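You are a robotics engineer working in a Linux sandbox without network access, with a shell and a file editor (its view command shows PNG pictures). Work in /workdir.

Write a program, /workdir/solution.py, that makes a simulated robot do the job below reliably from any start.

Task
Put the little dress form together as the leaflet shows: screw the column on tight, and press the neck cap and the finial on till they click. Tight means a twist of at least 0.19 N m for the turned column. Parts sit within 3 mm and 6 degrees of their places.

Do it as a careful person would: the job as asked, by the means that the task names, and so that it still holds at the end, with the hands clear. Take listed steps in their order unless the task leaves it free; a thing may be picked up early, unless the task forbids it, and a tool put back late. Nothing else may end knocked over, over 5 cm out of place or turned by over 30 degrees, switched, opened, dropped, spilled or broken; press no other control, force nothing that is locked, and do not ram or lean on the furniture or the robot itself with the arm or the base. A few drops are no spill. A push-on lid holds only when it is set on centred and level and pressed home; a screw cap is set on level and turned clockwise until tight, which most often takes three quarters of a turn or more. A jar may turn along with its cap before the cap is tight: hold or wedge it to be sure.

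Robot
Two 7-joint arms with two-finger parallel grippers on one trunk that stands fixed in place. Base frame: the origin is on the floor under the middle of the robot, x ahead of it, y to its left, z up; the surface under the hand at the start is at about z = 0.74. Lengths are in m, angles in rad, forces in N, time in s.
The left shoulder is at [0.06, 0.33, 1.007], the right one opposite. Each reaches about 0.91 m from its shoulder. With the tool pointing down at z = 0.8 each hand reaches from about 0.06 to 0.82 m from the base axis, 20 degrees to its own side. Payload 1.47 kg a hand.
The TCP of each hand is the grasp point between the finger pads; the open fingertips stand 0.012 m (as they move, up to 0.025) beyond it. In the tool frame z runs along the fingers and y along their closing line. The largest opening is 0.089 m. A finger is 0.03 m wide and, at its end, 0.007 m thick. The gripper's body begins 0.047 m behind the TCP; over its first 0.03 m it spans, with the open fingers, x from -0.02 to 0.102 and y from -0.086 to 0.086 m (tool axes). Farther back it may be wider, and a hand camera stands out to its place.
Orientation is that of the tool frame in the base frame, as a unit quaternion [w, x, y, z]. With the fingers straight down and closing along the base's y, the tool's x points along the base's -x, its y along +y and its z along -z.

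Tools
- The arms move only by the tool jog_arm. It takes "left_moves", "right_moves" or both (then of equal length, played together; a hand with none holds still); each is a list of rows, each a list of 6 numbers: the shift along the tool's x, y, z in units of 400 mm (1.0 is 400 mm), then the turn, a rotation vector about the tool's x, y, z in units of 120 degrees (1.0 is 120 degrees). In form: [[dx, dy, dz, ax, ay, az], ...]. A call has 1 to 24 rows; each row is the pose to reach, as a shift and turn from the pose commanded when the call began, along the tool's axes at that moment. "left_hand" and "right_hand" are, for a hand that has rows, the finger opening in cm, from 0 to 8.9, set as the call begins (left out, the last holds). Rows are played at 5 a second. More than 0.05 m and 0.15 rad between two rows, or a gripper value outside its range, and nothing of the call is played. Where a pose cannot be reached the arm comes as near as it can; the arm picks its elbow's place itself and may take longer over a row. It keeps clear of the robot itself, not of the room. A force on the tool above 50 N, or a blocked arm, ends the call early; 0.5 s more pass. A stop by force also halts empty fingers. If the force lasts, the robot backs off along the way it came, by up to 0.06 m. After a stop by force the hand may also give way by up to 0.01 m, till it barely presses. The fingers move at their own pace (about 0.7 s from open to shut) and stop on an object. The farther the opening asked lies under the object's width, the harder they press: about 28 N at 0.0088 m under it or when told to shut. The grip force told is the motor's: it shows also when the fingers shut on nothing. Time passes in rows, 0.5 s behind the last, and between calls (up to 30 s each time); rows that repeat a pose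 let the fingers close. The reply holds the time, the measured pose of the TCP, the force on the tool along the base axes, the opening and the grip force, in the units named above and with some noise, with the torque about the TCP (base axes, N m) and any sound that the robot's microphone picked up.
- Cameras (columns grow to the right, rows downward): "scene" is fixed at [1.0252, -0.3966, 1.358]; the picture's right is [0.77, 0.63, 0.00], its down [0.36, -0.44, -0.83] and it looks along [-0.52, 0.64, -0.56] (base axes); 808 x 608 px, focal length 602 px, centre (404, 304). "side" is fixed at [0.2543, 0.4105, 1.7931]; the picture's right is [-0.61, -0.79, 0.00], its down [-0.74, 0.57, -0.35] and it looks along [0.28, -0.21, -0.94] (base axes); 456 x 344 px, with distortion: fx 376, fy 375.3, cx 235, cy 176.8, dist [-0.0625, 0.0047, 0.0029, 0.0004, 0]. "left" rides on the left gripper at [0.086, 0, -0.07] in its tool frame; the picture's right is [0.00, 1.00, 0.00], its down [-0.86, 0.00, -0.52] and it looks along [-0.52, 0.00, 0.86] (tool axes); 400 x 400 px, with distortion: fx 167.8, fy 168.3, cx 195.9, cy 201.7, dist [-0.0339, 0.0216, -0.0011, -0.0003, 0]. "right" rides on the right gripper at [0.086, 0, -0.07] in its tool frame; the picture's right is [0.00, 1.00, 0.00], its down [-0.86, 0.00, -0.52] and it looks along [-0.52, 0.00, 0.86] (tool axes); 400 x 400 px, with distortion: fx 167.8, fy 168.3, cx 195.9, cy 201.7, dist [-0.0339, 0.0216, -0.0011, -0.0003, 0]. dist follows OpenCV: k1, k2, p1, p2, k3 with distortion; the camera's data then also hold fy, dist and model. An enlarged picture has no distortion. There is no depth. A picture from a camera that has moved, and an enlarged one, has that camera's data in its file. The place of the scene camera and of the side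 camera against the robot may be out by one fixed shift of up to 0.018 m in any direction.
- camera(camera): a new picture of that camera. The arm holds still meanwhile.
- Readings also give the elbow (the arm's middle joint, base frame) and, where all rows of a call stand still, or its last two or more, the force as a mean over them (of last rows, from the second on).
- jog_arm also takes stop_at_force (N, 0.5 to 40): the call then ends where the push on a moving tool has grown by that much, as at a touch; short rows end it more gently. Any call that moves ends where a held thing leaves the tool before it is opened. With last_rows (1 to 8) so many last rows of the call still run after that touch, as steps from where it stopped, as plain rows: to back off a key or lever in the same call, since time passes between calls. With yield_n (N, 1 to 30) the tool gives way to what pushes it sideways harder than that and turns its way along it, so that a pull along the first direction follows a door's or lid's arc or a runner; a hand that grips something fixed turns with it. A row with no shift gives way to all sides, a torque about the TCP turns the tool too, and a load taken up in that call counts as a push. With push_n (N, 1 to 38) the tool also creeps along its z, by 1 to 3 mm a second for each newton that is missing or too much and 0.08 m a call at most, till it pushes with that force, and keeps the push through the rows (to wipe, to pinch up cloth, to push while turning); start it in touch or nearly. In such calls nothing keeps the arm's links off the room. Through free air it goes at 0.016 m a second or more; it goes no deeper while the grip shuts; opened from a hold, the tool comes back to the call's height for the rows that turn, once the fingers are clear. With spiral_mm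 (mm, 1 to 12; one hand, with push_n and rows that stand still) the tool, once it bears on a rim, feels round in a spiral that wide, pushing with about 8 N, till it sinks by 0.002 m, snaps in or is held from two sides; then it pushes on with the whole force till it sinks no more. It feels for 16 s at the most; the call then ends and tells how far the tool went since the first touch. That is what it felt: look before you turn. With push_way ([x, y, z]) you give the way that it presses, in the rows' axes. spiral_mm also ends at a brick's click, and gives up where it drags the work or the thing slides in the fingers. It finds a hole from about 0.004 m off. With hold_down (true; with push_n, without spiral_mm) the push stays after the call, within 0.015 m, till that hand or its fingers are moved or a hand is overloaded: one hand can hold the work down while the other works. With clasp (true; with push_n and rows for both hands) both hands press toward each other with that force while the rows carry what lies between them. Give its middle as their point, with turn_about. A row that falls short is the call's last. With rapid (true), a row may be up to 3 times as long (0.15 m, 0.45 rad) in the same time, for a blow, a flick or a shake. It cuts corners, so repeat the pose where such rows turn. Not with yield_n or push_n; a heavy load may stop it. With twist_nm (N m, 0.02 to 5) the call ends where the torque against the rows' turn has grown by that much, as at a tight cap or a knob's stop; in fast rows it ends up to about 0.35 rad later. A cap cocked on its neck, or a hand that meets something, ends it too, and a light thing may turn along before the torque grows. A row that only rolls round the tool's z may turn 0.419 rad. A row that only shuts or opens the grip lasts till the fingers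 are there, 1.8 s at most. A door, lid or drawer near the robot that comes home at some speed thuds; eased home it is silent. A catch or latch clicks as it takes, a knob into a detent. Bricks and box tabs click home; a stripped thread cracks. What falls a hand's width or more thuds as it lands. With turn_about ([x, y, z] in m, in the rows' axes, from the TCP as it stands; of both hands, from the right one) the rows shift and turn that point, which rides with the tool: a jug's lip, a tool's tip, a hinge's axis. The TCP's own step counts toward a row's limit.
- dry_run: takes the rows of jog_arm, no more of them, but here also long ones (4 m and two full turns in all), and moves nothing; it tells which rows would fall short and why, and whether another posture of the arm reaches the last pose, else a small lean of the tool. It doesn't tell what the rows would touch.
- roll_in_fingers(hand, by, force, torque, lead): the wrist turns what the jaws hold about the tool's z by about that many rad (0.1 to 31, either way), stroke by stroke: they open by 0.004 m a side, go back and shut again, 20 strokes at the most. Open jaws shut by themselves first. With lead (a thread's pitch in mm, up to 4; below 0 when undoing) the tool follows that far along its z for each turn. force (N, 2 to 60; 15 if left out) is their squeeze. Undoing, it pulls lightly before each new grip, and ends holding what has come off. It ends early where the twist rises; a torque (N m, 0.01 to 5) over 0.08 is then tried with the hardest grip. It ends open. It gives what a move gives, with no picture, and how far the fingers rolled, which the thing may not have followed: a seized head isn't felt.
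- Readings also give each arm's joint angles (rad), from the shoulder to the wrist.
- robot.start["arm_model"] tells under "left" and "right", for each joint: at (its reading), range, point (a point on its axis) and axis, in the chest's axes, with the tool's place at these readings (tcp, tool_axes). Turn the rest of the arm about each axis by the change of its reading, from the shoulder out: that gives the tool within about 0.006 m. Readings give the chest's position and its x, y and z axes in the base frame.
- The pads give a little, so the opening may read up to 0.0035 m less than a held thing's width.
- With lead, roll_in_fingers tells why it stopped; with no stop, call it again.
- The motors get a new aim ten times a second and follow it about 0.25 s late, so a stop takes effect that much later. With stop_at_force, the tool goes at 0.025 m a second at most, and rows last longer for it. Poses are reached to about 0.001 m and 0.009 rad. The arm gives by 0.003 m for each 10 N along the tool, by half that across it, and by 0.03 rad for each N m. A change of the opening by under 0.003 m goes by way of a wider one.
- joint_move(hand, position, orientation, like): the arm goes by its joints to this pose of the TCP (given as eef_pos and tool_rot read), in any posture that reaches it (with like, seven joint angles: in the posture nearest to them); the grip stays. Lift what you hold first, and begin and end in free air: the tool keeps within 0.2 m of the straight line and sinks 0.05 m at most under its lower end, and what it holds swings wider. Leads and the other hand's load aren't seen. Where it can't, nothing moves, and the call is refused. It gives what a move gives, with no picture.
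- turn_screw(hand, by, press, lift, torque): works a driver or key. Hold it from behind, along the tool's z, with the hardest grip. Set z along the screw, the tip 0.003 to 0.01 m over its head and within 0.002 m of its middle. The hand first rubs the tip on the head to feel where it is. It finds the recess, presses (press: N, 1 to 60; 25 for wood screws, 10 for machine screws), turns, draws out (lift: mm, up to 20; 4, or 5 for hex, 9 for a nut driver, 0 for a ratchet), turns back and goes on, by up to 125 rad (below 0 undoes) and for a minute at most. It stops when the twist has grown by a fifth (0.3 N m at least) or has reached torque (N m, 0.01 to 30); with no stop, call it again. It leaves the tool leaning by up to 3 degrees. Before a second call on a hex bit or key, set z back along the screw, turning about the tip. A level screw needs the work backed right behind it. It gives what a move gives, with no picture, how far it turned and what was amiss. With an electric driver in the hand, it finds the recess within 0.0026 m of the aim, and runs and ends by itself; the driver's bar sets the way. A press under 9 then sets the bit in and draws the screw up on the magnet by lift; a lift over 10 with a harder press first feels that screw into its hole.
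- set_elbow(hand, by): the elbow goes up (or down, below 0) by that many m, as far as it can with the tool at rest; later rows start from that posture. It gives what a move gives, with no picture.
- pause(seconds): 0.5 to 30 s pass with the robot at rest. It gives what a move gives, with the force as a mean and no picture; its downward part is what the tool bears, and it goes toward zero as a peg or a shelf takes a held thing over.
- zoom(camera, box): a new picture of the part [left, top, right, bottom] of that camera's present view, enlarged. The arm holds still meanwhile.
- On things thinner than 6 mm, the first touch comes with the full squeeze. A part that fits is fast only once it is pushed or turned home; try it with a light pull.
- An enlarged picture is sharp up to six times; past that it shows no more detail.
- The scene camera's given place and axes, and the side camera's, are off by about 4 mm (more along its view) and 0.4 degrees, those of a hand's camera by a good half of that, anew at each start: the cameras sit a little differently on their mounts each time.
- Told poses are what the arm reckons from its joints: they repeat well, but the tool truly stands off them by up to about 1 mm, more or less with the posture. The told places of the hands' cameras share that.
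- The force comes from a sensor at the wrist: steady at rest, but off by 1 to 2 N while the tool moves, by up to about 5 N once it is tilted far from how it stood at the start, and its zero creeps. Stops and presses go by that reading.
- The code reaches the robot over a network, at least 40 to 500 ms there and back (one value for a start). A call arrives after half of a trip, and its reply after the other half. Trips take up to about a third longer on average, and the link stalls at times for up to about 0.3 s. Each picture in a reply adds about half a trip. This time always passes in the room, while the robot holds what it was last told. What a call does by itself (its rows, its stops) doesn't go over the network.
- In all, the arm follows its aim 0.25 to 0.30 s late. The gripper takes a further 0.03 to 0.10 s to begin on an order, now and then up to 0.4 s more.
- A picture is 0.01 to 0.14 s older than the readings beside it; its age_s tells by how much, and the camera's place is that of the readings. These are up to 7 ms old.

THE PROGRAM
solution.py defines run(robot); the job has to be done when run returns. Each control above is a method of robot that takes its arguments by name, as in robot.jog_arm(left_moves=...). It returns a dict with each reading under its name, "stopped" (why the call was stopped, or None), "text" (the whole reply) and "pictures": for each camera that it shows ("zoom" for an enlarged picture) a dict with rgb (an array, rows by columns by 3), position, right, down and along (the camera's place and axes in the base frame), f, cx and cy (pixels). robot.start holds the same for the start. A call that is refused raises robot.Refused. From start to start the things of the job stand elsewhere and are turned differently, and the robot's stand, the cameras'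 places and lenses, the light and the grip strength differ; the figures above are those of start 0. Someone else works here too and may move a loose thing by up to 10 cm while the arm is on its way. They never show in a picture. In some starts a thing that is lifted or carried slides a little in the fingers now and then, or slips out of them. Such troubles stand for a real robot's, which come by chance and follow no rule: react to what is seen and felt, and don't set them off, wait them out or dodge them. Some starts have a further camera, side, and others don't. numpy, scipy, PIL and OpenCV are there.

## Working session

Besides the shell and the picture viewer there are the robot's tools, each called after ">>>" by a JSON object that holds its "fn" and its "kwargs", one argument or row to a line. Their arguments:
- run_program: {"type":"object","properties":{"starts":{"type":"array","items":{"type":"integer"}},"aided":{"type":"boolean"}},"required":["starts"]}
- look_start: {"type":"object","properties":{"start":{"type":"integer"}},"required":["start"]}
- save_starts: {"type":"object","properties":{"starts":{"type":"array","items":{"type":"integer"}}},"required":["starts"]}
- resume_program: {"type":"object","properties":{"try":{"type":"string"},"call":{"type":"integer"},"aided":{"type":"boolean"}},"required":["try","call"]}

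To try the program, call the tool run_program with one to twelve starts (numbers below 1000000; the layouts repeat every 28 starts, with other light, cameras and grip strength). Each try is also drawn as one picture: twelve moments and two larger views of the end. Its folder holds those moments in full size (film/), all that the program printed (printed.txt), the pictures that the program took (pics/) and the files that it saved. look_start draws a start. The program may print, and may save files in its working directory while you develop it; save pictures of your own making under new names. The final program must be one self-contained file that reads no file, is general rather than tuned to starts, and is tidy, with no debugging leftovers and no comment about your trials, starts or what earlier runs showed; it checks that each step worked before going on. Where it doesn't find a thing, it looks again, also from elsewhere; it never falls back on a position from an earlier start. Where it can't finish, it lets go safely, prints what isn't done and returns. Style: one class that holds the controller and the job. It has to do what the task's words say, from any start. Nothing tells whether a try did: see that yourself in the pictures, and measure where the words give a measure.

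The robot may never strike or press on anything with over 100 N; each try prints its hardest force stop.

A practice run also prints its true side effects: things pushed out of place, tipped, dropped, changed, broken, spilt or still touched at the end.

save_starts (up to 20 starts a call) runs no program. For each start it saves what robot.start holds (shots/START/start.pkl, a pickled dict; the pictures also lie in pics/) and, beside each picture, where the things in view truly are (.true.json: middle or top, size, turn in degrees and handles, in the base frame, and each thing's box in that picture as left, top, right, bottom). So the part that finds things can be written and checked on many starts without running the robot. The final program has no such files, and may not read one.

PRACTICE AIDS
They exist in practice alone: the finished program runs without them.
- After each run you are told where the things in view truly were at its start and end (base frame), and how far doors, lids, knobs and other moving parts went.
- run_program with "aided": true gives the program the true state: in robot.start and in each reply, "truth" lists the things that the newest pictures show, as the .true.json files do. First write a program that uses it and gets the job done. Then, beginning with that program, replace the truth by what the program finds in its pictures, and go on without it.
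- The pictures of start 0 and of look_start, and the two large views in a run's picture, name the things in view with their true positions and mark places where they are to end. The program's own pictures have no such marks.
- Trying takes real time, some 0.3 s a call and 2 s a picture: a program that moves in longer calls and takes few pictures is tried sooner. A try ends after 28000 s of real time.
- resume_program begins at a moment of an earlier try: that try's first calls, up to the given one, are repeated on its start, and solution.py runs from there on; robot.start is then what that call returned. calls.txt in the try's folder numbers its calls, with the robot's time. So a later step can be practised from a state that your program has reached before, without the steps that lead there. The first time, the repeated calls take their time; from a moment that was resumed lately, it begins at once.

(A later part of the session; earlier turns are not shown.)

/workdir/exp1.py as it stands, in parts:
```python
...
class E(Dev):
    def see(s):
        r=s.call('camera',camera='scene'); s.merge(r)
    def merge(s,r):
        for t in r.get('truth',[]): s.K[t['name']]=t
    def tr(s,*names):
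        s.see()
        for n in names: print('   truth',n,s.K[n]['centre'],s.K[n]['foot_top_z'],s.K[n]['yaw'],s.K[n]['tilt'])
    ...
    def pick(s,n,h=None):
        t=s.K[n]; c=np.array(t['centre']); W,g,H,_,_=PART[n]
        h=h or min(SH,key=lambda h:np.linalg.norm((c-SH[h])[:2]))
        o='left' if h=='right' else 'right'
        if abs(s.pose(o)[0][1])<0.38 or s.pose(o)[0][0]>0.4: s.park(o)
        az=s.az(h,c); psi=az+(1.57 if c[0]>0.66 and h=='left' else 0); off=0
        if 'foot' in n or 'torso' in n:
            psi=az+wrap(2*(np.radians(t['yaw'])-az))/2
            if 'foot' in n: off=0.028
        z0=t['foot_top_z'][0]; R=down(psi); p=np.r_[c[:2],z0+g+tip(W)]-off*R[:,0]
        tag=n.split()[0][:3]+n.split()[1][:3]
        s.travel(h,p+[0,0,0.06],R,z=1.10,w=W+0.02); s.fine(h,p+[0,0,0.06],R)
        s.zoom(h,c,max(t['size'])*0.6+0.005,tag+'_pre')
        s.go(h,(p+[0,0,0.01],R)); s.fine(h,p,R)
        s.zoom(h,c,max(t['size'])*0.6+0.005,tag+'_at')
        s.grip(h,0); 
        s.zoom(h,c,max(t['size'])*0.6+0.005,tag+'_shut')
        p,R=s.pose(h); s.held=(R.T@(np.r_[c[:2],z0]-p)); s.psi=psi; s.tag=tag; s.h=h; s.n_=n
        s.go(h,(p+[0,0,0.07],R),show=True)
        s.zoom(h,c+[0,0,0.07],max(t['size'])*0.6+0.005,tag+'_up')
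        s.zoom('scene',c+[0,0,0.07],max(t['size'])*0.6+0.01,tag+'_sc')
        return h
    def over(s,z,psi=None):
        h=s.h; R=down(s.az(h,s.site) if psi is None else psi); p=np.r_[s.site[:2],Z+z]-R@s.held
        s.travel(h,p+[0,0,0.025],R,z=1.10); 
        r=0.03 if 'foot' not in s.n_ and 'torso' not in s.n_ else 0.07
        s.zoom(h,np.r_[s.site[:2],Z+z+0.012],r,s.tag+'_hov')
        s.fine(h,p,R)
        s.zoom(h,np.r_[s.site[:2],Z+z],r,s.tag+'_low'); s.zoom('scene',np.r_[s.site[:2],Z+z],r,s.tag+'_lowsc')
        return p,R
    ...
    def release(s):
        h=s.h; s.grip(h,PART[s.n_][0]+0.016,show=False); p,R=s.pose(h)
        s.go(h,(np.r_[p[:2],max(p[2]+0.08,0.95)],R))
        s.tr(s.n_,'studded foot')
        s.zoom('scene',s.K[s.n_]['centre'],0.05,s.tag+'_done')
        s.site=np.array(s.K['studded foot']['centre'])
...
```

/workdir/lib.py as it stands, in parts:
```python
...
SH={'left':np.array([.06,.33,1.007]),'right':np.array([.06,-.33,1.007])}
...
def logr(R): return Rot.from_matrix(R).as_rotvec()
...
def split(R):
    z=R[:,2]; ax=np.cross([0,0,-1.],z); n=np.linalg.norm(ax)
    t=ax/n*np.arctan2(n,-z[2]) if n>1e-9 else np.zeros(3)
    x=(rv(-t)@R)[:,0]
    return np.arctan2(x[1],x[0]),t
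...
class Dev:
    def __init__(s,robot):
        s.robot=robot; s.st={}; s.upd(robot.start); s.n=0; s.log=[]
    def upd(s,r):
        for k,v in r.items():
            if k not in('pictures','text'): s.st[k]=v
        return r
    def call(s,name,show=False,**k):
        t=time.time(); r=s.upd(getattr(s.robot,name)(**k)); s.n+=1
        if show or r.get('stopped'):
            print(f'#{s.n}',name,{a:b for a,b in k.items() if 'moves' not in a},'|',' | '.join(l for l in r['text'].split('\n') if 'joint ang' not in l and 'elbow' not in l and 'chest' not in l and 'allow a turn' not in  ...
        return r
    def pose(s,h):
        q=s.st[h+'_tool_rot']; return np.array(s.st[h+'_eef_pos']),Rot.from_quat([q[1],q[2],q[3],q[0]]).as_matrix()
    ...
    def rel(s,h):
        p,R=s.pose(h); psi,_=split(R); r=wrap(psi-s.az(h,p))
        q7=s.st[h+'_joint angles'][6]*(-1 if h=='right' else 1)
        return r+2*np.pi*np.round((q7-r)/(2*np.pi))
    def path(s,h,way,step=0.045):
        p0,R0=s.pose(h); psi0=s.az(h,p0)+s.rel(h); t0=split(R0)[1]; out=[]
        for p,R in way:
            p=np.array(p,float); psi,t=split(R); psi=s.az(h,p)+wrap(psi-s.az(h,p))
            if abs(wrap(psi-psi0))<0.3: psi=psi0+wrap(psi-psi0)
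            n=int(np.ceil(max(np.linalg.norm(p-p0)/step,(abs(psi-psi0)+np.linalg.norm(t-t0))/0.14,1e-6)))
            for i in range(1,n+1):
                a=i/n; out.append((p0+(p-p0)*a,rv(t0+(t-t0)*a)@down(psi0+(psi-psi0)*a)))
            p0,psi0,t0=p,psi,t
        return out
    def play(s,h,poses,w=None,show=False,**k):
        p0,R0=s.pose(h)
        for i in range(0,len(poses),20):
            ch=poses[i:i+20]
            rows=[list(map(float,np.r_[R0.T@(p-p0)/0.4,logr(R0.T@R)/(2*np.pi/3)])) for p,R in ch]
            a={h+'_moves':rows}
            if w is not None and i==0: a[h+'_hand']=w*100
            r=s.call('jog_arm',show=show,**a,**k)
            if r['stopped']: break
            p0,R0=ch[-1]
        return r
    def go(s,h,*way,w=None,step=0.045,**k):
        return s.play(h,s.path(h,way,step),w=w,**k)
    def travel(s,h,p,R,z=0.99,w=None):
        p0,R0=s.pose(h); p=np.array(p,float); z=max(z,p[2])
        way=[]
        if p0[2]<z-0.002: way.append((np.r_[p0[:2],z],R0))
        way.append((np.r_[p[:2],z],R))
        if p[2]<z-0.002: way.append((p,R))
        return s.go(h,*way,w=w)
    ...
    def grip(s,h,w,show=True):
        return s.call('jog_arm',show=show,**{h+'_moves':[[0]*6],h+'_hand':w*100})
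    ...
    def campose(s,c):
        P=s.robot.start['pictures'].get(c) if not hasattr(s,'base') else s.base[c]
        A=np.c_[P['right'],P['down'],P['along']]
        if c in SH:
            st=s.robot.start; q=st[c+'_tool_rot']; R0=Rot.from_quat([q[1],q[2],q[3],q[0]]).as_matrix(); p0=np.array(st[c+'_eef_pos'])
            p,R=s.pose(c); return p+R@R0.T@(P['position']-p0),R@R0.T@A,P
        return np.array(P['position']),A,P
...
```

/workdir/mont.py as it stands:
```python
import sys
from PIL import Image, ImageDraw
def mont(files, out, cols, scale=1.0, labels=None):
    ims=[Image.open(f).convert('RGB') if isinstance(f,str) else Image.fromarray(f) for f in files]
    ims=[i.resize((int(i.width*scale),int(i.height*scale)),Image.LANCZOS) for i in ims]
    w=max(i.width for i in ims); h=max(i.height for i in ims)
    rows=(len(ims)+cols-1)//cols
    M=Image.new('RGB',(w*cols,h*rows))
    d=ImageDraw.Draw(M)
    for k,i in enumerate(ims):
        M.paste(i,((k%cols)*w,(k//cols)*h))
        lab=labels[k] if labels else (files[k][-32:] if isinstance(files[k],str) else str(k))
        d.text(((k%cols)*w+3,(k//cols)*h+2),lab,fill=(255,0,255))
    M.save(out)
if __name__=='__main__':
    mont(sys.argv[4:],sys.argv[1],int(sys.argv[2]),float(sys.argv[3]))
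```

```bash
cd /workdir; python3 - <<'EOF'
import re
s=open('lib.py').read()
old=s[s.index("            print(f'#{s.n}',name"):s.index("        return r\n    def pose")]
new='''            h=k.get('hand') or next((a[:-6] for a in k if a.endswith('_moves')),'')
            o={'left':'right_','right':'left_','':'zzz'}[h]
            L=[l.replace(h+'_','').replace(' ','') if l.startswith(h+'_') else l[:150] for l in r['text'].split('\\n') if not any(x in l for x in('joint ang','elbow','chest','allow a turn','tool_rot')) and not l.startswith(o)]
            print(f'#{s.n}',name,h,{a:b for a,b in k.items() if 'moves' not in a},'|',' '.join(L))
'''
open('lib.py','w').write(s.replace(old,new))
EOF
for s in 11 3; do echo ==== $s; python3 - <<EOF
import re
for l in open('runs/006_start$s/printed.txt'):
    P=l.strip().split(' | ')
    P=[p.replace('eef_pos','p').replace('wrist_','').replace('left_','L').replace('right_','R').replace(', ',',') for p in P if 'tool_rot' not in p and 'torque' not in p]
    print(' '.join(P)[:330])
EOF
done
```

```text
==== 11
#11 jog_arm {'Rhand': 0} t: 20.5 Lp: [0.3301,0.4,1.1] Lforce: [0.3,0.1,0.3] Lmean force: [0.16,0.06,0.22] Lgrip_width: 0.0888 Lfinger_force: 0.1 Rp: [0.47,-0.1131,0.773] Rforce: [0.0,-0.2,0.1] Rmean force: [0.05,-0.06,0.13] Rgrip_width: 0.0181 Rfinger_force: 27.5
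#13 jog_arm {} t: 22.6 Lp: [0.3301,0.3999,1.1] Lforce: [0.1,0.1,0.3] Lgrip_width: 0.0888 Lfinger_force: 0.0 Rp: [0.4694,-0.1134,0.8428] Rforce: [-0.1,-0.1,-0.4] Rgrip_width: 0.0181 Rfinger_force: 28.0
#22 jog_arm {'stop_at_force': 4} t: 34.5 Lp: [0.3301,0.4,1.1] Lforce: [0.0,-0.1,0.1] Lgrip_width: 0.0888 Lfinger_force: 0.0 Rp: [0.5,-0.0798,0.7731] Rforce: [0.1,-0.1,0.2] Rgrip_width: 0.0181 Rfinger_force: 28.1 stopped in row 2 (right hand): the force on the tool changed by as much as was asked; the commanded pose now lies on t
bottom at [0.4 0.1 0.1]
truth studded foot [0.52,-0.06,0.761] [0.74,0.781] 45.0 0
truth studded foot [0.52,-0.06,0.761] [0.74,0.781] 45.0 0
#36 jog_arm {'Lhand': 0} t: 57.9 Lp: [0.5693,0.0314,0.7728] Lforce: [0.1,-0.1,0.0] Lmean force: [0.07,-0.14,0.18] Lgrip_width: 0.0181 Lfinger_force: 28.0 Rp: [0.3299,-0.3991,1.0996] Rforce: [-0.1,-0.2,0.1] Rmean force: [0.04,-0.14,0.08] Rgrip_width: 0.034 Rfinger_force: 0.0
#38 jog_arm {} t: 60.0 Lp: [0.5691,0.0318,0.8423] Lforce: [-0.1,-0.2,-0.2] Lgrip_width: 0.0181 Lfinger_force: 27.9 Rp: [0.33,-0.3991,1.0996] Rforce: [0.0,0.0,0.0] Rgrip_width: 0.034 Rfinger_force: 0.1
#47 jog_arm {'stop_at_force': 4} t: 73.7 Lp: [0.5003,-0.0407,0.7727] Lforce: [-0.6,0.1,1.0] Lgrip_width: 0.0181 Lfinger_force: 27.7 Rp: [0.3299,-0.3992,1.0996] Rforce: [0.1,-0.1,0.1] Rgrip_width: 0.034 Rfinger_force: 0.1 stopped in row 8 (left hand): the force on the tool changed by as much as was asked; the commanded pose now l
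bottom at [ 0.8 -0.6 -0.1]
truth cross foot [0.52,-0.061,0.751] [0.74,0.763] -45.0 0
truth studded foot [0.52,-0.061,0.761] [0.74,0.781] 45.0 0
#60 jog_arm {'Lhand': 0} t: 91.8 Lp: [0.432,0.3029,0.7662] Lforce: [-0.2,0.1,0.2] Lmean force: [-0.09,0.0,0.19] Lgrip_width: 0.0318 Lfinger_force: 27.9 Rp: [0.3299,-0.3991,1.0996] Rforce: [0.0,-0.1,-0.1] Rmean force: [0.0,-0.13,-0.08] Rgrip_width: 0.034 Rfinger_force: 0.1
#62 jog_arm {} t: 93.7 Lp: [0.4312,0.3023,0.8365] Lforce: [-0.4,-0.5,-0.6] Lgrip_width: 0.0314 Lfinger_force: 28.5 Rp: [0.3299,-0.3991,1.0996] Rforce: [0.0,0.0,-0.1] Rgrip_width: 0.034 Rfinger_force: 0.1
#72 jog_arm {'stop_at_force': 4} t: 107.5 Lp: [0.5201,-0.0611,0.7907] Lforce: [-0.4,-0.3,0.5] Lgrip_width: 0.0311 Lfinger_force: 27.6 Rp: [0.3299,-0.3992,1.0996] Rforce: [0.1,-0.3,0.1] Rgrip_width: 0.034 Rfinger_force: 0.0 stopped in row 6 (left hand): the force on the tool changed by as much as was asked; the commanded pose now
bottom at [ 0.1  0.  24.5]
truth brass rosette [0.52,-0.061,0.767] [0.763,0.772] 15.0 0
truth studded foot [0.52,-0.061,0.761] [0.74,0.781] 45.0 0
#85 jog_arm {'Lhand': 0} t: 125.5 Lp: [0.5914,0.2512,0.7992] Lforce: [0.3,-0.1,0.4] Lmean force: [0.11,-0.13,0.2] Lgrip_width: 0.0263 Lfinger_force: 27.8 Rp: [0.3299,-0.3991,1.0996] Rforce: [0.1,-0.1,-0.1] Rmean force: [0.03,-0.09,-0.07] Rgrip_width: 0.034 Rfinger_force: 0.0
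#87 jog_arm {} t: 127.5 Lp: [0.5908,0.2508,0.8683] Lforce: [-0.1,-0.5,-0.3] Lgrip_width: 0.0263 Lfinger_force: 28.3 Rp: [0.33,-0.3991,1.0996] Rforce: [-0.1,0.0,0.0] Rgrip_width: 0.034 Rfinger_force: 0.0
#96 jog_arm {'stop_at_force': 4} t: 139.5 Lp: [0.5207,-0.0611,0.8293] Lforce: [-0.2,-0.4,0.3] Lgrip_width: 0.0259 Lfinger_force: 27.8 Rp: [0.3299,-0.3992,1.0996] Rforce: [0.4,0.0,0.0] Rgrip_width: 0.034 Rfinger_force: 0.1 stopped in row 4 (left hand): the force on the tool changed by as much as was asked; the commanded pose now 
bottom at [ 0.2 -0.1 38.1]
#97 jog_arm {'push_n': 8,'spiral_mm': 4} t: 157.1 Lp: [0.5225,-0.0606,0.8287] Lforce: [-0.5,-0.4,7.9] Lmean force: [-0.66,-0.09,7.96] Lgrip_width: 0.0259 Lfinger_force: 27.9 Rp: [0.3298,-0.3991,1.0996] Rforce: [0.0,-0.1,0.0] Rmean force: [0.11,-0.15,-0.12] Rgrip_width: 0.034 Rfinger_force: 0.1 the left tool went since the first 
bottom at [ 2.2  0.2 37.5]
#98 jog_arm {'stop_at_force': 4} t: 158.4 Lp: [0.5219,-0.06,0.8289] Lforce: [0.0,-1.0,0.6] Lgrip_width: 0.0259 Lfinger_force: 27.3 Rp: [0.3299,-0.3992,1.0995] Rforce: [0.3,0.1,-0.1] Rgrip_width: 0.034 Rfinger_force: 0.1 stopped in row 2 (left hand): the force on the tool changed by as much as was asked; the commanded pose now li
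bottom at [ 1.4  0.9 37.7]
END 98
==== 3
#12 jog_arm {'Rhand': 0} t: 21.2 Lp: [0.3301,0.3995,1.0999] Lforce: [-0.3,-0.2,0.3] Lmean force: [-0.28,-0.22,0.3] Lgrip_width: 0.0888 Lfinger_force: 0.1 Rp: [0.4915,-0.0801,0.7732] Rforce: [0.0,-0.1,-0.1] Rmean force: [-0.03,-0.08,-0.15] Rgrip_width: 0.018 Rfinger_force: 20.6
#14 jog_arm {} t: 23.4 Lp: [0.3301,0.3995,1.0999] Lforce: [0.2,-0.2,-0.1] Lgrip_width: 0.0888 Lfinger_force: 0.2 Rp: [0.4913,-0.0791,0.8436] Rforce: [0.0,-0.1,-0.4] Rgrip_width: 0.018 Rfinger_force: 20.7
#23 jog_arm {'stop_at_force': 4} t: 32.8 Lp: [0.3301,0.3995,1.0999] Lforce: [-0.3,-0.2,0.1] Lgrip_width: 0.0888 Lfinger_force: 0.1 Rp: [0.4905,-0.0807,0.7731] Rforce: [-0.2,-0.1,0.4] Rgrip_width: 0.018 Rfinger_force: 20.9 stopped in row 2 (right hand): the force on the tool changed by as much as was asked; the commanded pose now
bottom at [-1.1 -0.6 -0.2]
truth studded foot [0.516,-0.069,0.761] [0.74,0.781] 25.0 0
truth studded foot [0.516,-0.069,0.761] [0.74,0.781] 25.0 0
#37 jog_arm {'Lhand': 0} t: 52.4 Lp: [0.5435,0.0346,0.7729] Lforce: [-0.1,0.0,0.3] Lmean force: [-0.21,-0.08,0.25] Lgrip_width: 0.018 Lfinger_force: 21.1 Rp: [0.3314,-0.3992,1.1012] Rforce: [0.1,-0.1,-0.4] Rmean force: [0.05,-0.12,-0.2] Rgrip_width: 0.034 Rfinger_force: 0.0
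#39 jog_arm {} t: 53.9 Lp: [0.5427,0.035,0.8432] Lforce: [0.0,-0.1,0.0] Lgrip_width: 0.0 Lfinger_force: 16.1 Rp: [0.3315,-0.3992,1.1012] Rforce: [0.2,0.0,-0.1] Rgrip_width: 0.034 Rfinger_force: 0.1
#42 jog_arm {} t: 55.3 Lp: [0.544,0.036,0.8429] Lforce: [0.3,-0.7,0.4] Lgrip_width: 0.0 Lfinger_force: 17.1 Rp: [0.3315,-0.399,1.1011] Rforce: [-0.2,-0.3,-0.3] Rgrip_width: 0.034 Rfinger_force: 0.0 stopped in row 1 (left hand): the held thing left the tool; the commanded pose is now the measured one
#48 jog_arm {'stop_at_force': 4} t: 62.5 Lp: [0.5052,-0.0436,0.7707] Lforce: [-0.1,-0.3,0.3] Lgrip_width: 0.0 Lfinger_force: 17.1 Rp: [0.3314,-0.3992,1.1012] Rforce: [-0.1,0.0,-0.4] Rgrip_width: 0.034 Rfinger_force: 0.0
bottom at [ 0.4  0.4 -2.3]
truth cross foot [0.563,0.04,0.751] [0.74,0.763] -164.0 0
truth studded foot [0.516,-0.069,0.761] [0.74,0.781] 25.0 0
#62 jog_arm {'Lhand': 0} t: 80.4 Lp: [0.6837,0.0208,0.7657] Lforce: [-0.2,-0.2,0.2] Lmean force: [-0.26,-0.22,0.19] Lgrip_width: 0.0316 Lfinger_force: 20.9 Rp: [0.3314,-0.3992,1.1012] Rforce: [0.0,-0.2,-0.1] Rmean force: [0.15,-0.07,-0.08] Rgrip_width: 0.034 Rfinger_force: 0.1
#64 jog_arm {} t: 81.9 Lp: [0.683,0.0204,0.8351] Lforce: [-0.2,-0.4,-1.0] Lgrip_width: 0.0316 Lfinger_force: 20.9 Rp: [0.3315,-0.3991,1.1012] Rforce: [0.1,-0.1,0.1] Rgrip_width: 0.034 Rfinger_force: 0.0
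#68 jog_arm {} t: 86.0 Lp: [0.6871,0.0196,0.7648] Lforce: [-2.2,-0.5,3.1] Lgrip_width: 0.0312 Lfinger_force: 21.1 Rp: [0.3314,-0.3993,1.1012] Rforce: [0.2,-0.2,0.0] Rgrip_width: 0.034 Rfinger_force: 0.0 stops so far: 1,the hardest at 50 N stopped in row 6 (left hand): the force on the tool passed its limit at 50 N (the readings 
#74 jog_arm {'stop_at_force': 4} t: 92.8 Lp: [0.5144,-0.0688,0.8061] Lforce: [0.0,-0.5,0.8] Lgrip_width: 0.0312 Lfinger_force: 20.9 Rp: [0.3314,-0.3992,1.1012] Rforce: [-0.1,-0.1,0.2] Rgrip_width: 0.034 Rfinger_force: 0.2 stops so far: 1,the hardest at 50 N stopped in row 3 (left hand): the force on the tool changed by as much a
bottom at [-1.5 -0.2 40.4]
#75 jog_arm {'push_n': 8,'spiral_mm': 4} t: 97.4 Lp: [0.5127,-0.0705,0.7938] Lforce: [0.2,0.0,0.9] Lmean force: [-0.65,0.21,5.27] Lgrip_width: 0.0312 Lfinger_force: 21.1 Rp: [0.3314,-0.3991,1.1012] Rforce: [0.0,0.0,0.1] Rmean force: [0.03,-0.11,0.01] Rgrip_width: 0.034 Rfinger_force: 0.0 the left tool went since the first touch:
bottom at [-3.  -1.7 28.1]
#76 jog_arm {'stop_at_force': 4} t: 98.6 Lp: [0.513,-0.0708,0.7934] Lforce: [0.1,-0.2,-0.3] Lgrip_width: 0.0316 Lfinger_force: 20.7 Rp: [0.3315,-0.3992,1.1012] Rforce: [0.1,-0.1,0.0] Rgrip_width: 0.034 Rfinger_force: 0.0 stops so far: 1,the hardest at 50 N stopped in row 2 (left hand): the force on the tool changed by as much as
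bottom at [-2.7 -2.  27.7]
truth brass rosette [0.526,-0.098,0.744] [0.74,0.749] -148.0 180
truth studded foot [0.493,-0.068,0.761] [0.74,0.781] 25.0 0
#89 jog_arm {'Lhand': 0} t: 112.3 Lp: [0.4567,0.1114,0.7905] Lforce: [0.1,-0.2,0.2] Lmean force: [0.11,-0.17,0.25] Lgrip_width: 0.0268 Lfinger_force: 21.4 Rp: [0.3314,-0.3992,1.1012] Rforce: [0.0,0.0,-0.2] Rmean force: [0.08,-0.17,-0.11] Rgrip_width: 0.034 Rfinger_force: 0.1 stops so far: 1,the hardest at 50 N
#91 jog_arm {} t: 114.0 Lp: [0.4571,0.1116,0.8612] Lforce: [0.0,-0.3,0.1] Lgrip_width: 0.0268 Lfinger_force: 21.2 Rp: [0.3315,-0.3992,1.1012] Rforce: [0.0,0.1,0.0] Rgrip_width: 0.034 Rfinger_force: 0.1 stops so far: 1,the hardest at 50 N
#100 jog_arm {'stop_at_force': 4} t: 123.2 Lp: [0.4925,-0.0684,0.8266] Lforce: [0.3,-0.9,1.0] Lgrip_width: 0.0268 Lfinger_force: 20.7 Rp: [0.3314,-0.3992,1.1012] Rforce: [0.2,0.1,-0.1] Rgrip_width: 0.034 Rfinger_force: 0.0 stops so far: 1,the hardest at 50 N stopped in row 4 (left hand): the force on the tool changed by as much 
bottom at [-0.   0.2 36.1]
#101 jog_arm {'push_n': 8,'spiral_mm': 4} t: 140.5 Lp: [0.4923,-0.0685,0.8267] Lforce: [1.4,0.4,8.0] Lmean force: [-0.3,-0.08,8.05] Lgrip_width: 0.0268 Lfinger_force: 20.6 Rp: [0.3313,-0.3991,1.1013] Rforce: [0.2,0.0,0.0] Rmean force: [0.15,-0.1,-0.09] Rgrip_width: 0.034 Rfinger_force: 0.1 the left tool went since the first touc
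bottom at [ 0.1 -0.1 36.2]
#102 jog_arm {'stop_at_force': 4} t: 141.8 Lp: [0.4924,-0.0688,0.8268] Lforce: [0.0,-0.4,0.6] Lgrip_width: 0.0268 Lfinger_force: 20.5 Rp: [0.3314,-0.3992,1.1012] Rforce: [0.1,-0.1,-0.1] Rgrip_width: 0.034 Rfinger_force: 0.1 stops so far: 1,the hardest at 50 N stopped in row 2 (left hand): the force on the tool changed by as much
bottom at [ 0.2 -0.4 36.3]
END 102
```

View /workdir/runs/006_start3/film.png

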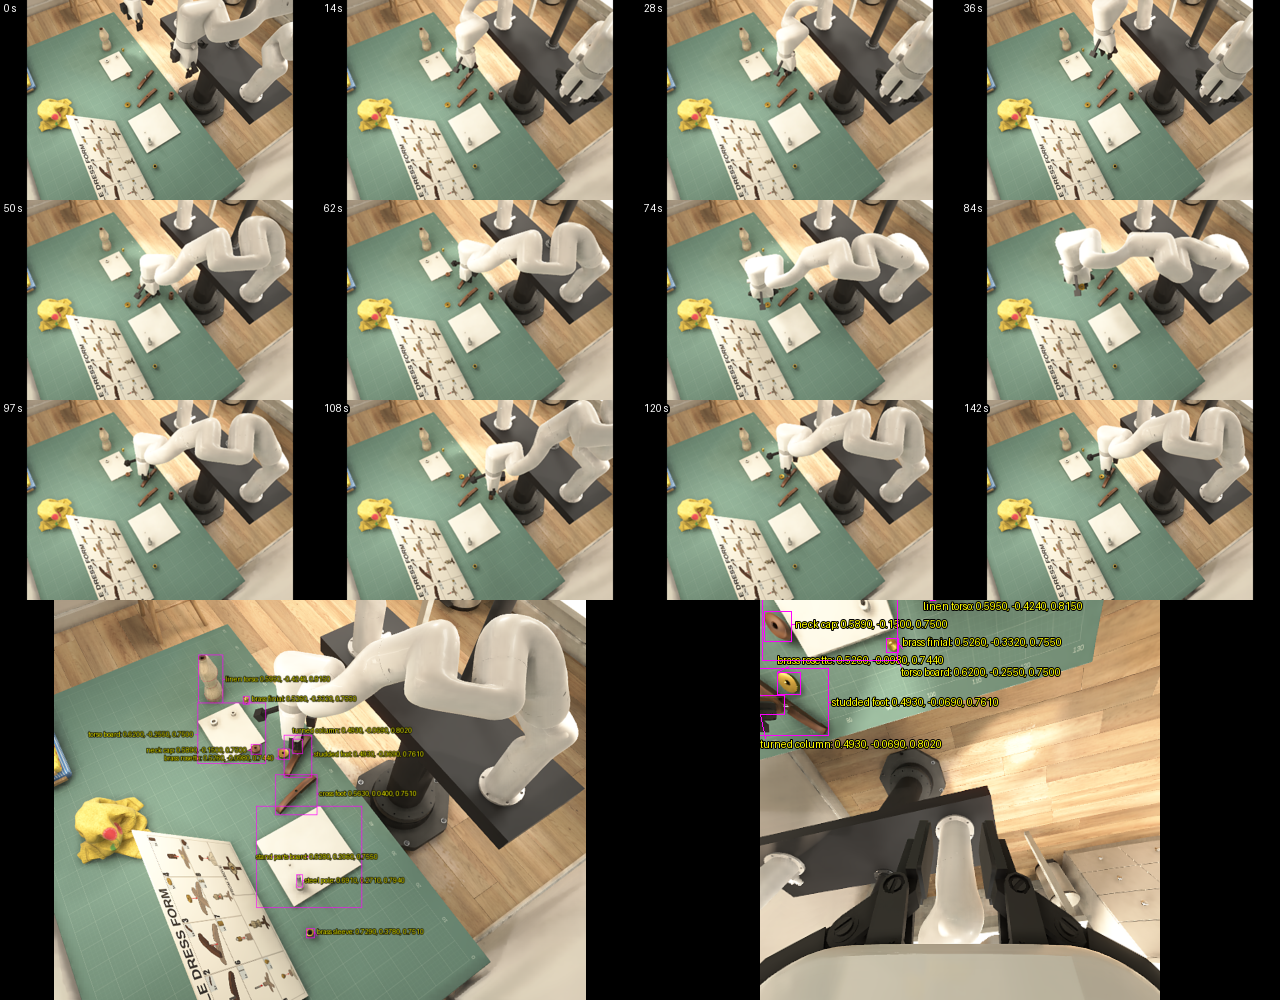

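```bash
cd /workdir; tail -5 runs/006_start11/calls.txt; cat > pk.py <<'EOF'
import sys,glob,pickle
from mont import mont
out,cols,size=sys.argv[1],int(sys.argv[2]),int(sys.argv[3])
import cv2
fs=sys.argv[4:]
ims=[]
for f in fs:
    im=pickle.load(open(f,'rb'))['rgb']; h,w=im.shape[:2]
    if w>h: im=im[:,(w-h)//2:(w+h)//2]
    ims.append(cv2.resize(im,(size,size),interpolation=cv2.INTER_AREA if size<h else cv2.INTER_CUBIC))
mont(ims,out,cols,1.0,[f.split('/')[-1][:-4] for f in fs])
EOF
python3 pk.py tmp/m.png 7 270 $(ls runs/006_start11/v*.pkl | grep -v "_shut\|_done" )
```

```text
94 137.0 s zoom
95 137.7 s zoom
96 139.5 s jog_arm
97 157.1 s jog_arm
98 158.4 s jog_arm
```

View /workdir/tmp/m.png

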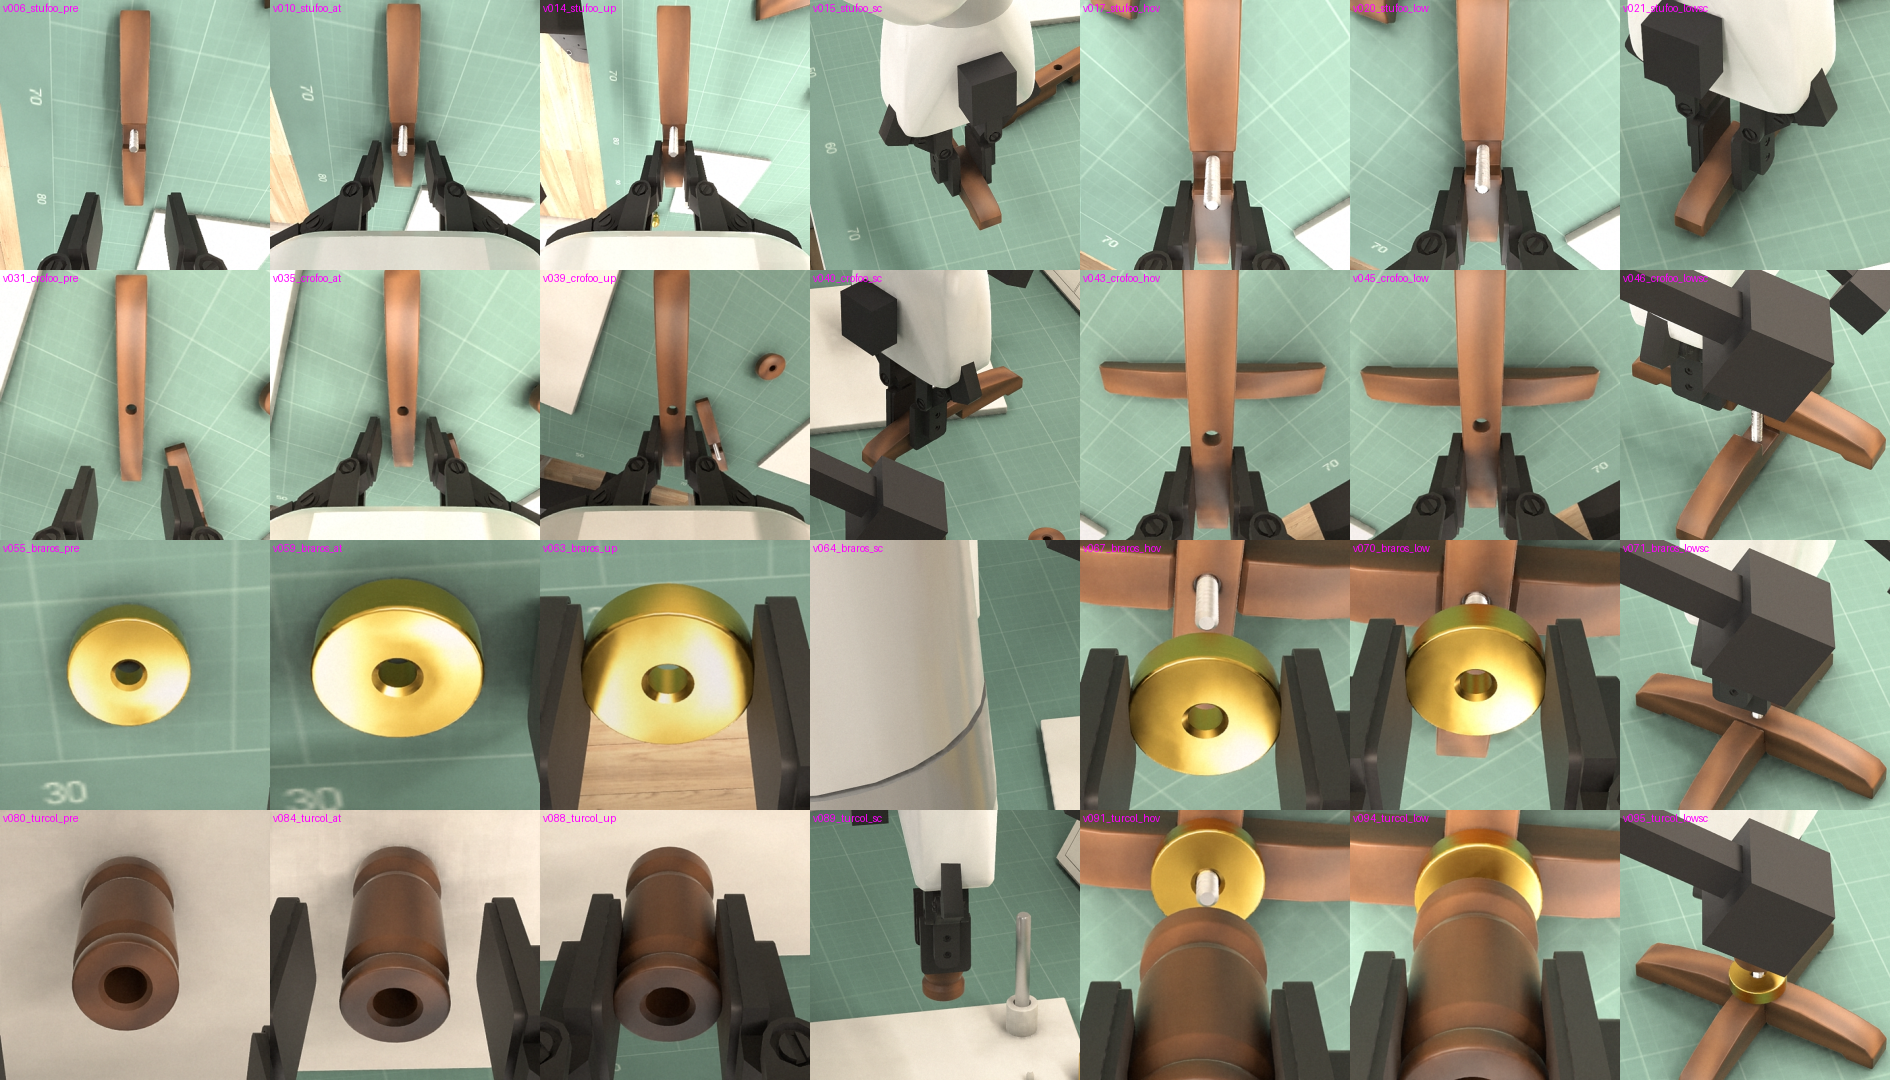

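```bash
cd /workdir; python3 - <<'EOF'
s=open('lib.py').read()
old=s[s.index("        p0,R0=s.pose(h)\n        for i in range(0,len(poses),20)"):s.index("    def go(s,h")]
new='''        for i in range(0,len(poses),20):
            p0,R0=s.pose(h)
            ch=poses[i:i+20]
            rows=[list(map(float,np.r_[R0.T@(p-p0)/0.4,logr(R0.T@R)/(2*np.pi/3)])) for p,R in ch]
            a={h+'_moves':rows}
            if w is not None and i==0: a[h+'_hand']=w*100
            r=s.call('jog_arm',show=show,**a,**k)
            if r['stopped']: break
        return r
'''
s=s.replace(old,new)
s=s.replace("P=s.robot.start['pictures'].get(c) if not hasattr(s,'base') else s.base[c]","P=s.base['pictures'][c]").replace("st=s.robot.start; q=","st=s.base; q=").replace("s.n=0; s.log=[]","s.n=0; s.log=[]; s.base=robot.start")
open('lib.py','w').write(s)
s=open('exp1.py').read()
s=s.replace("s.travel(h,p+[0,0,0.06],R,z=1.10,w=W+0.02)","s.travel(h,p+[0,0,0.06],R,z=s.hz(h,p),w=W+0.02)").replace("s.travel(h,p+[0,0,0.025],R,z=1.10); ","s.travel(h,p+[0,0,0.025],R,z=s.hz(h,s.pose(h)[0])); ")
s=s.replace("    def see(s):","    def hz(s,h,p):\n        d=np.linalg.norm((p-SH[h])[:2]); return min(1.10,0.76+np.sqrt(0.635**2-(d-0.076)**2))\n    def see(s):")
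open('exp1.py','w').write(s)
EOF
cat > solution.py <<'EOF'
import sys; sys.path.insert(0,'/workdir')
from exp1 import *
def run(robot):
    d=E(robot); d.base=pickle.load(open('/workdir/runs/006_start11/start.pkl','rb')); d.K={}; d.merge(d.base); d.n=96
    d.call('pause',seconds=0.5,show=True)
    h=d.h='left'; d.n_='turned column'; d.tag='turcol'; d.site=np.array([0.52,-0.061,Z]); d.held=np.array([0,0,0.052])
    def roll(a,step=0.4,**k):
        n=int(np.ceil(abs(a)/step)); rows=[[0,0,0,0,0,a*i/n/(2*np.pi/3)] for i in range(1,n+1)]
        return d.call('jog_arm',show=True,left_moves=rows,**k)
    for i in range(8):
        a=d.rel(h)+2.6
        r=roll(a,push_n=8,twist_nm=0.12); print('  rel',d.rel(h)); d.tr('turned column','studded foot')
        if r['stopped']: break
        d.grip(h,0.036); roll(d.rel(h)-2.6); d.grip(h,0)
    d.call('pause',seconds=0.5,show=True)
    for i in range(4):
        r=roll(0.06,step=0.03,push_n=15); print('  rel',d.rel(h)); d.call('pause',seconds=0.5,show=True)
        if abs(d.st['left_wrist_torque'][2])>0.25: break
    d.tr('turned column','studded foot')
    d.release()
    print('END',d.n)
EOF
```

```text
(no output)
```

>>> {"fn": "resume_program", "kwargs": {
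  "try": "006_start11",
  "call": 96,
  "aided": true
}}

```text
start 11: the program ran to its end; ended at 219 s after 42 calls; force stops 0; side effects: none; picture: runs/007_start11/film.png
truly, at the start (base frame, m): studded foot middle [0.465, -0.085, 0.761], turned 100.0 degrees; cross foot middle [0.595, 0.044, 0.751], turned 25.0 degrees; brass rosette middle [0.432, 0.303, 0.744], turned 43.0 degrees; steel pole middle [0.658, 0.29, 0.794], turned -97.0 degrees; brass sleeve middle [0.685, 0.217, 0.759], turned -136.0 degrees; linen torso middle [0.681, -0.378, 0.815], turned -54.0 degrees; turned column middle [0.591, 0.251, 0.774], turned -42.0 degrees; neck cap middle [0.646, -0.049, 0.75], turned 51.0 degrees; brass finial middle [0.472, -0.366, 0.755], turned -134.0 degrees; torso board middle [0.57, -0.255, 0.75], turned -90.0 degrees; stand parts board middle [0.589, 0.231, 0.755], turned -97.0 degrees
truly, at the end (base frame, m): studded foot middle [0.522, -0.064, 0.761], turned 41.0 degrees; cross foot middle [0.521, -0.064, 0.751], turned -49.0 degrees; brass rosette middle [0.521, -0.064, 0.767], turned 12.0 degrees; steel pole middle [0.658, 0.29, 0.794], turned -97.0 degrees; brass sleeve middle [0.685, 0.217, 0.759], turned -136.0 degrees; linen torso middle [0.681, -0.378, 0.815], turned -54.0 degrees; turned column middle [0.522, -0.064, 0.798], turned -88.0 degrees; neck cap middle [0.646, -0.049, 0.75], turned 51.0 degrees; brass finial middle [0.472, -0.366, 0.755], turned -134.0 degrees; torso board middle [0.57, -0.255, 0.75], turned -90.0 degrees; stand parts board middle [0.589, 0.231, 0.755], turned -97.0 degrees
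an force: [-3.32, 1.7, 12.94] left_wrist_torque: [0.16, 0.12, 0.05] left_grip_width: 0.0263 left_finger_force: 28.2 right_eef_pos: [0.3296, -0.3991, 1.0997] right_wrist_force: [0.5, -0.1, -0.3] right_mean force: [0.4, -0.09, -0.25] right_wrist_torque: [0.01, 0.06, -0.01] right_grip_width: 0.034 right_finger_force: 0.1
#128 jog_arm left {'push_n': 15} | t: 206.0 eef_pos:[0.5244,-0.0644,0.8004] wrist_force:[-2.6,2.8,13.5] wrist_torque:[0.06,0.15,0.11] grip_width:0.0263 finger_force:27.9
  rel 0.6420267197365264
#129 pause  {'seconds': 0.5} | t: 207.4 left_eef_pos: [0.5245, -0.0645, 0.8004] left_wrist_force: [-2.6, 2.7, 13.6] left_mean force: [-2.59, 2.63, 13.63] left_wrist_torque: [0.07, 0.11, 0.05] left_grip_width: 0.0263 left_finger_force: 28.0 right_eef_pos: [0.3296, -0.3991, 1.0997] right_wrist_force: [0.3, 0.1, -0.2] right_mean force: [0.29, -0.11, -0.19] right_wrist_torque: [-0.01, 0.04, 0.0] right_grip_width: 0.034 right_finger_force: 0.0
#130 jog_arm left {'push_n': 15} | t: 208.7 eef_pos:[0.5246,-0.0648,0.8003] wrist_force:[-2.7,2.5,15.2] wrist_torque:[0.13,0.06,0.16] grip_width:0.0263 finger_force:27.4
  rel 0.5842606683189366
#131 pause  {'seconds': 0.5} | t: 210.1 left_eef_pos: [0.5247, -0.0648, 0.8003] left_wrist_force: [-2.5, 2.4, 14.9] left_mean force: [-2.68, 2.39, 15.02] left_wrist_torque: [0.14, 0.06, 0.07] left_grip_width: 0.0263 left_finger_force: 28.2 right_eef_pos: [0.3295, -0.3991, 1.0997] right_wrist_force: [0.4, -0.1, -0.1] right_mean force: [0.34, -0.07, -0.12] right_wrist_torque: [0.02, 0.06, 0.0] right_grip_width: 0.034 right_finger_force: 0.0
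#132 jog_arm left {'push_n': 15} | t: 211.4 eef_pos:[0.5249,-0.0649,0.8] wrist_force:[-2.9,0.9,15.3] wrist_torque:[0.17,0.06,0.2] grip_width:0.0263 finger_force:28.1
  rel 0.521938050557333
#133 pause  {'seconds': 0.5} | t: 212.8 left_eef_pos: [0.525, -0.0649, 0.8] left_wrist_force: [-2.6, 0.9, 15.2] left_mean force: [-2.75, 0.92, 15.14] left_wrist_torque: [0.16, 0.06, 0.1] left_grip_width: 0.0263 left_finger_force: 28.1 right_eef_pos: [0.3295, -0.3991, 1.0997] right_wrist_force: [0.4, -0.1, 0.0] right_mean force: [0.37, -0.07, -0.1] right_wrist_torque: [0.03, 0.05, 0.0] right_grip_width: 0.034 right_finger_force: 0.0
   truth turned column [0.522, -0.064, 0.798] [0.772, 0.824] -88.0 0
   truth studded foot [0.522, -0.064, 0.761] [0.74, 0.781] 41.0 0
   truth turned column [0.522, -0.064, 0.798] [0.772, 0.824] -88.0 0
   truth studded foot [0.522, -0.064, 0.761] [0.74, 0.782] 41.0 0
END 138
```

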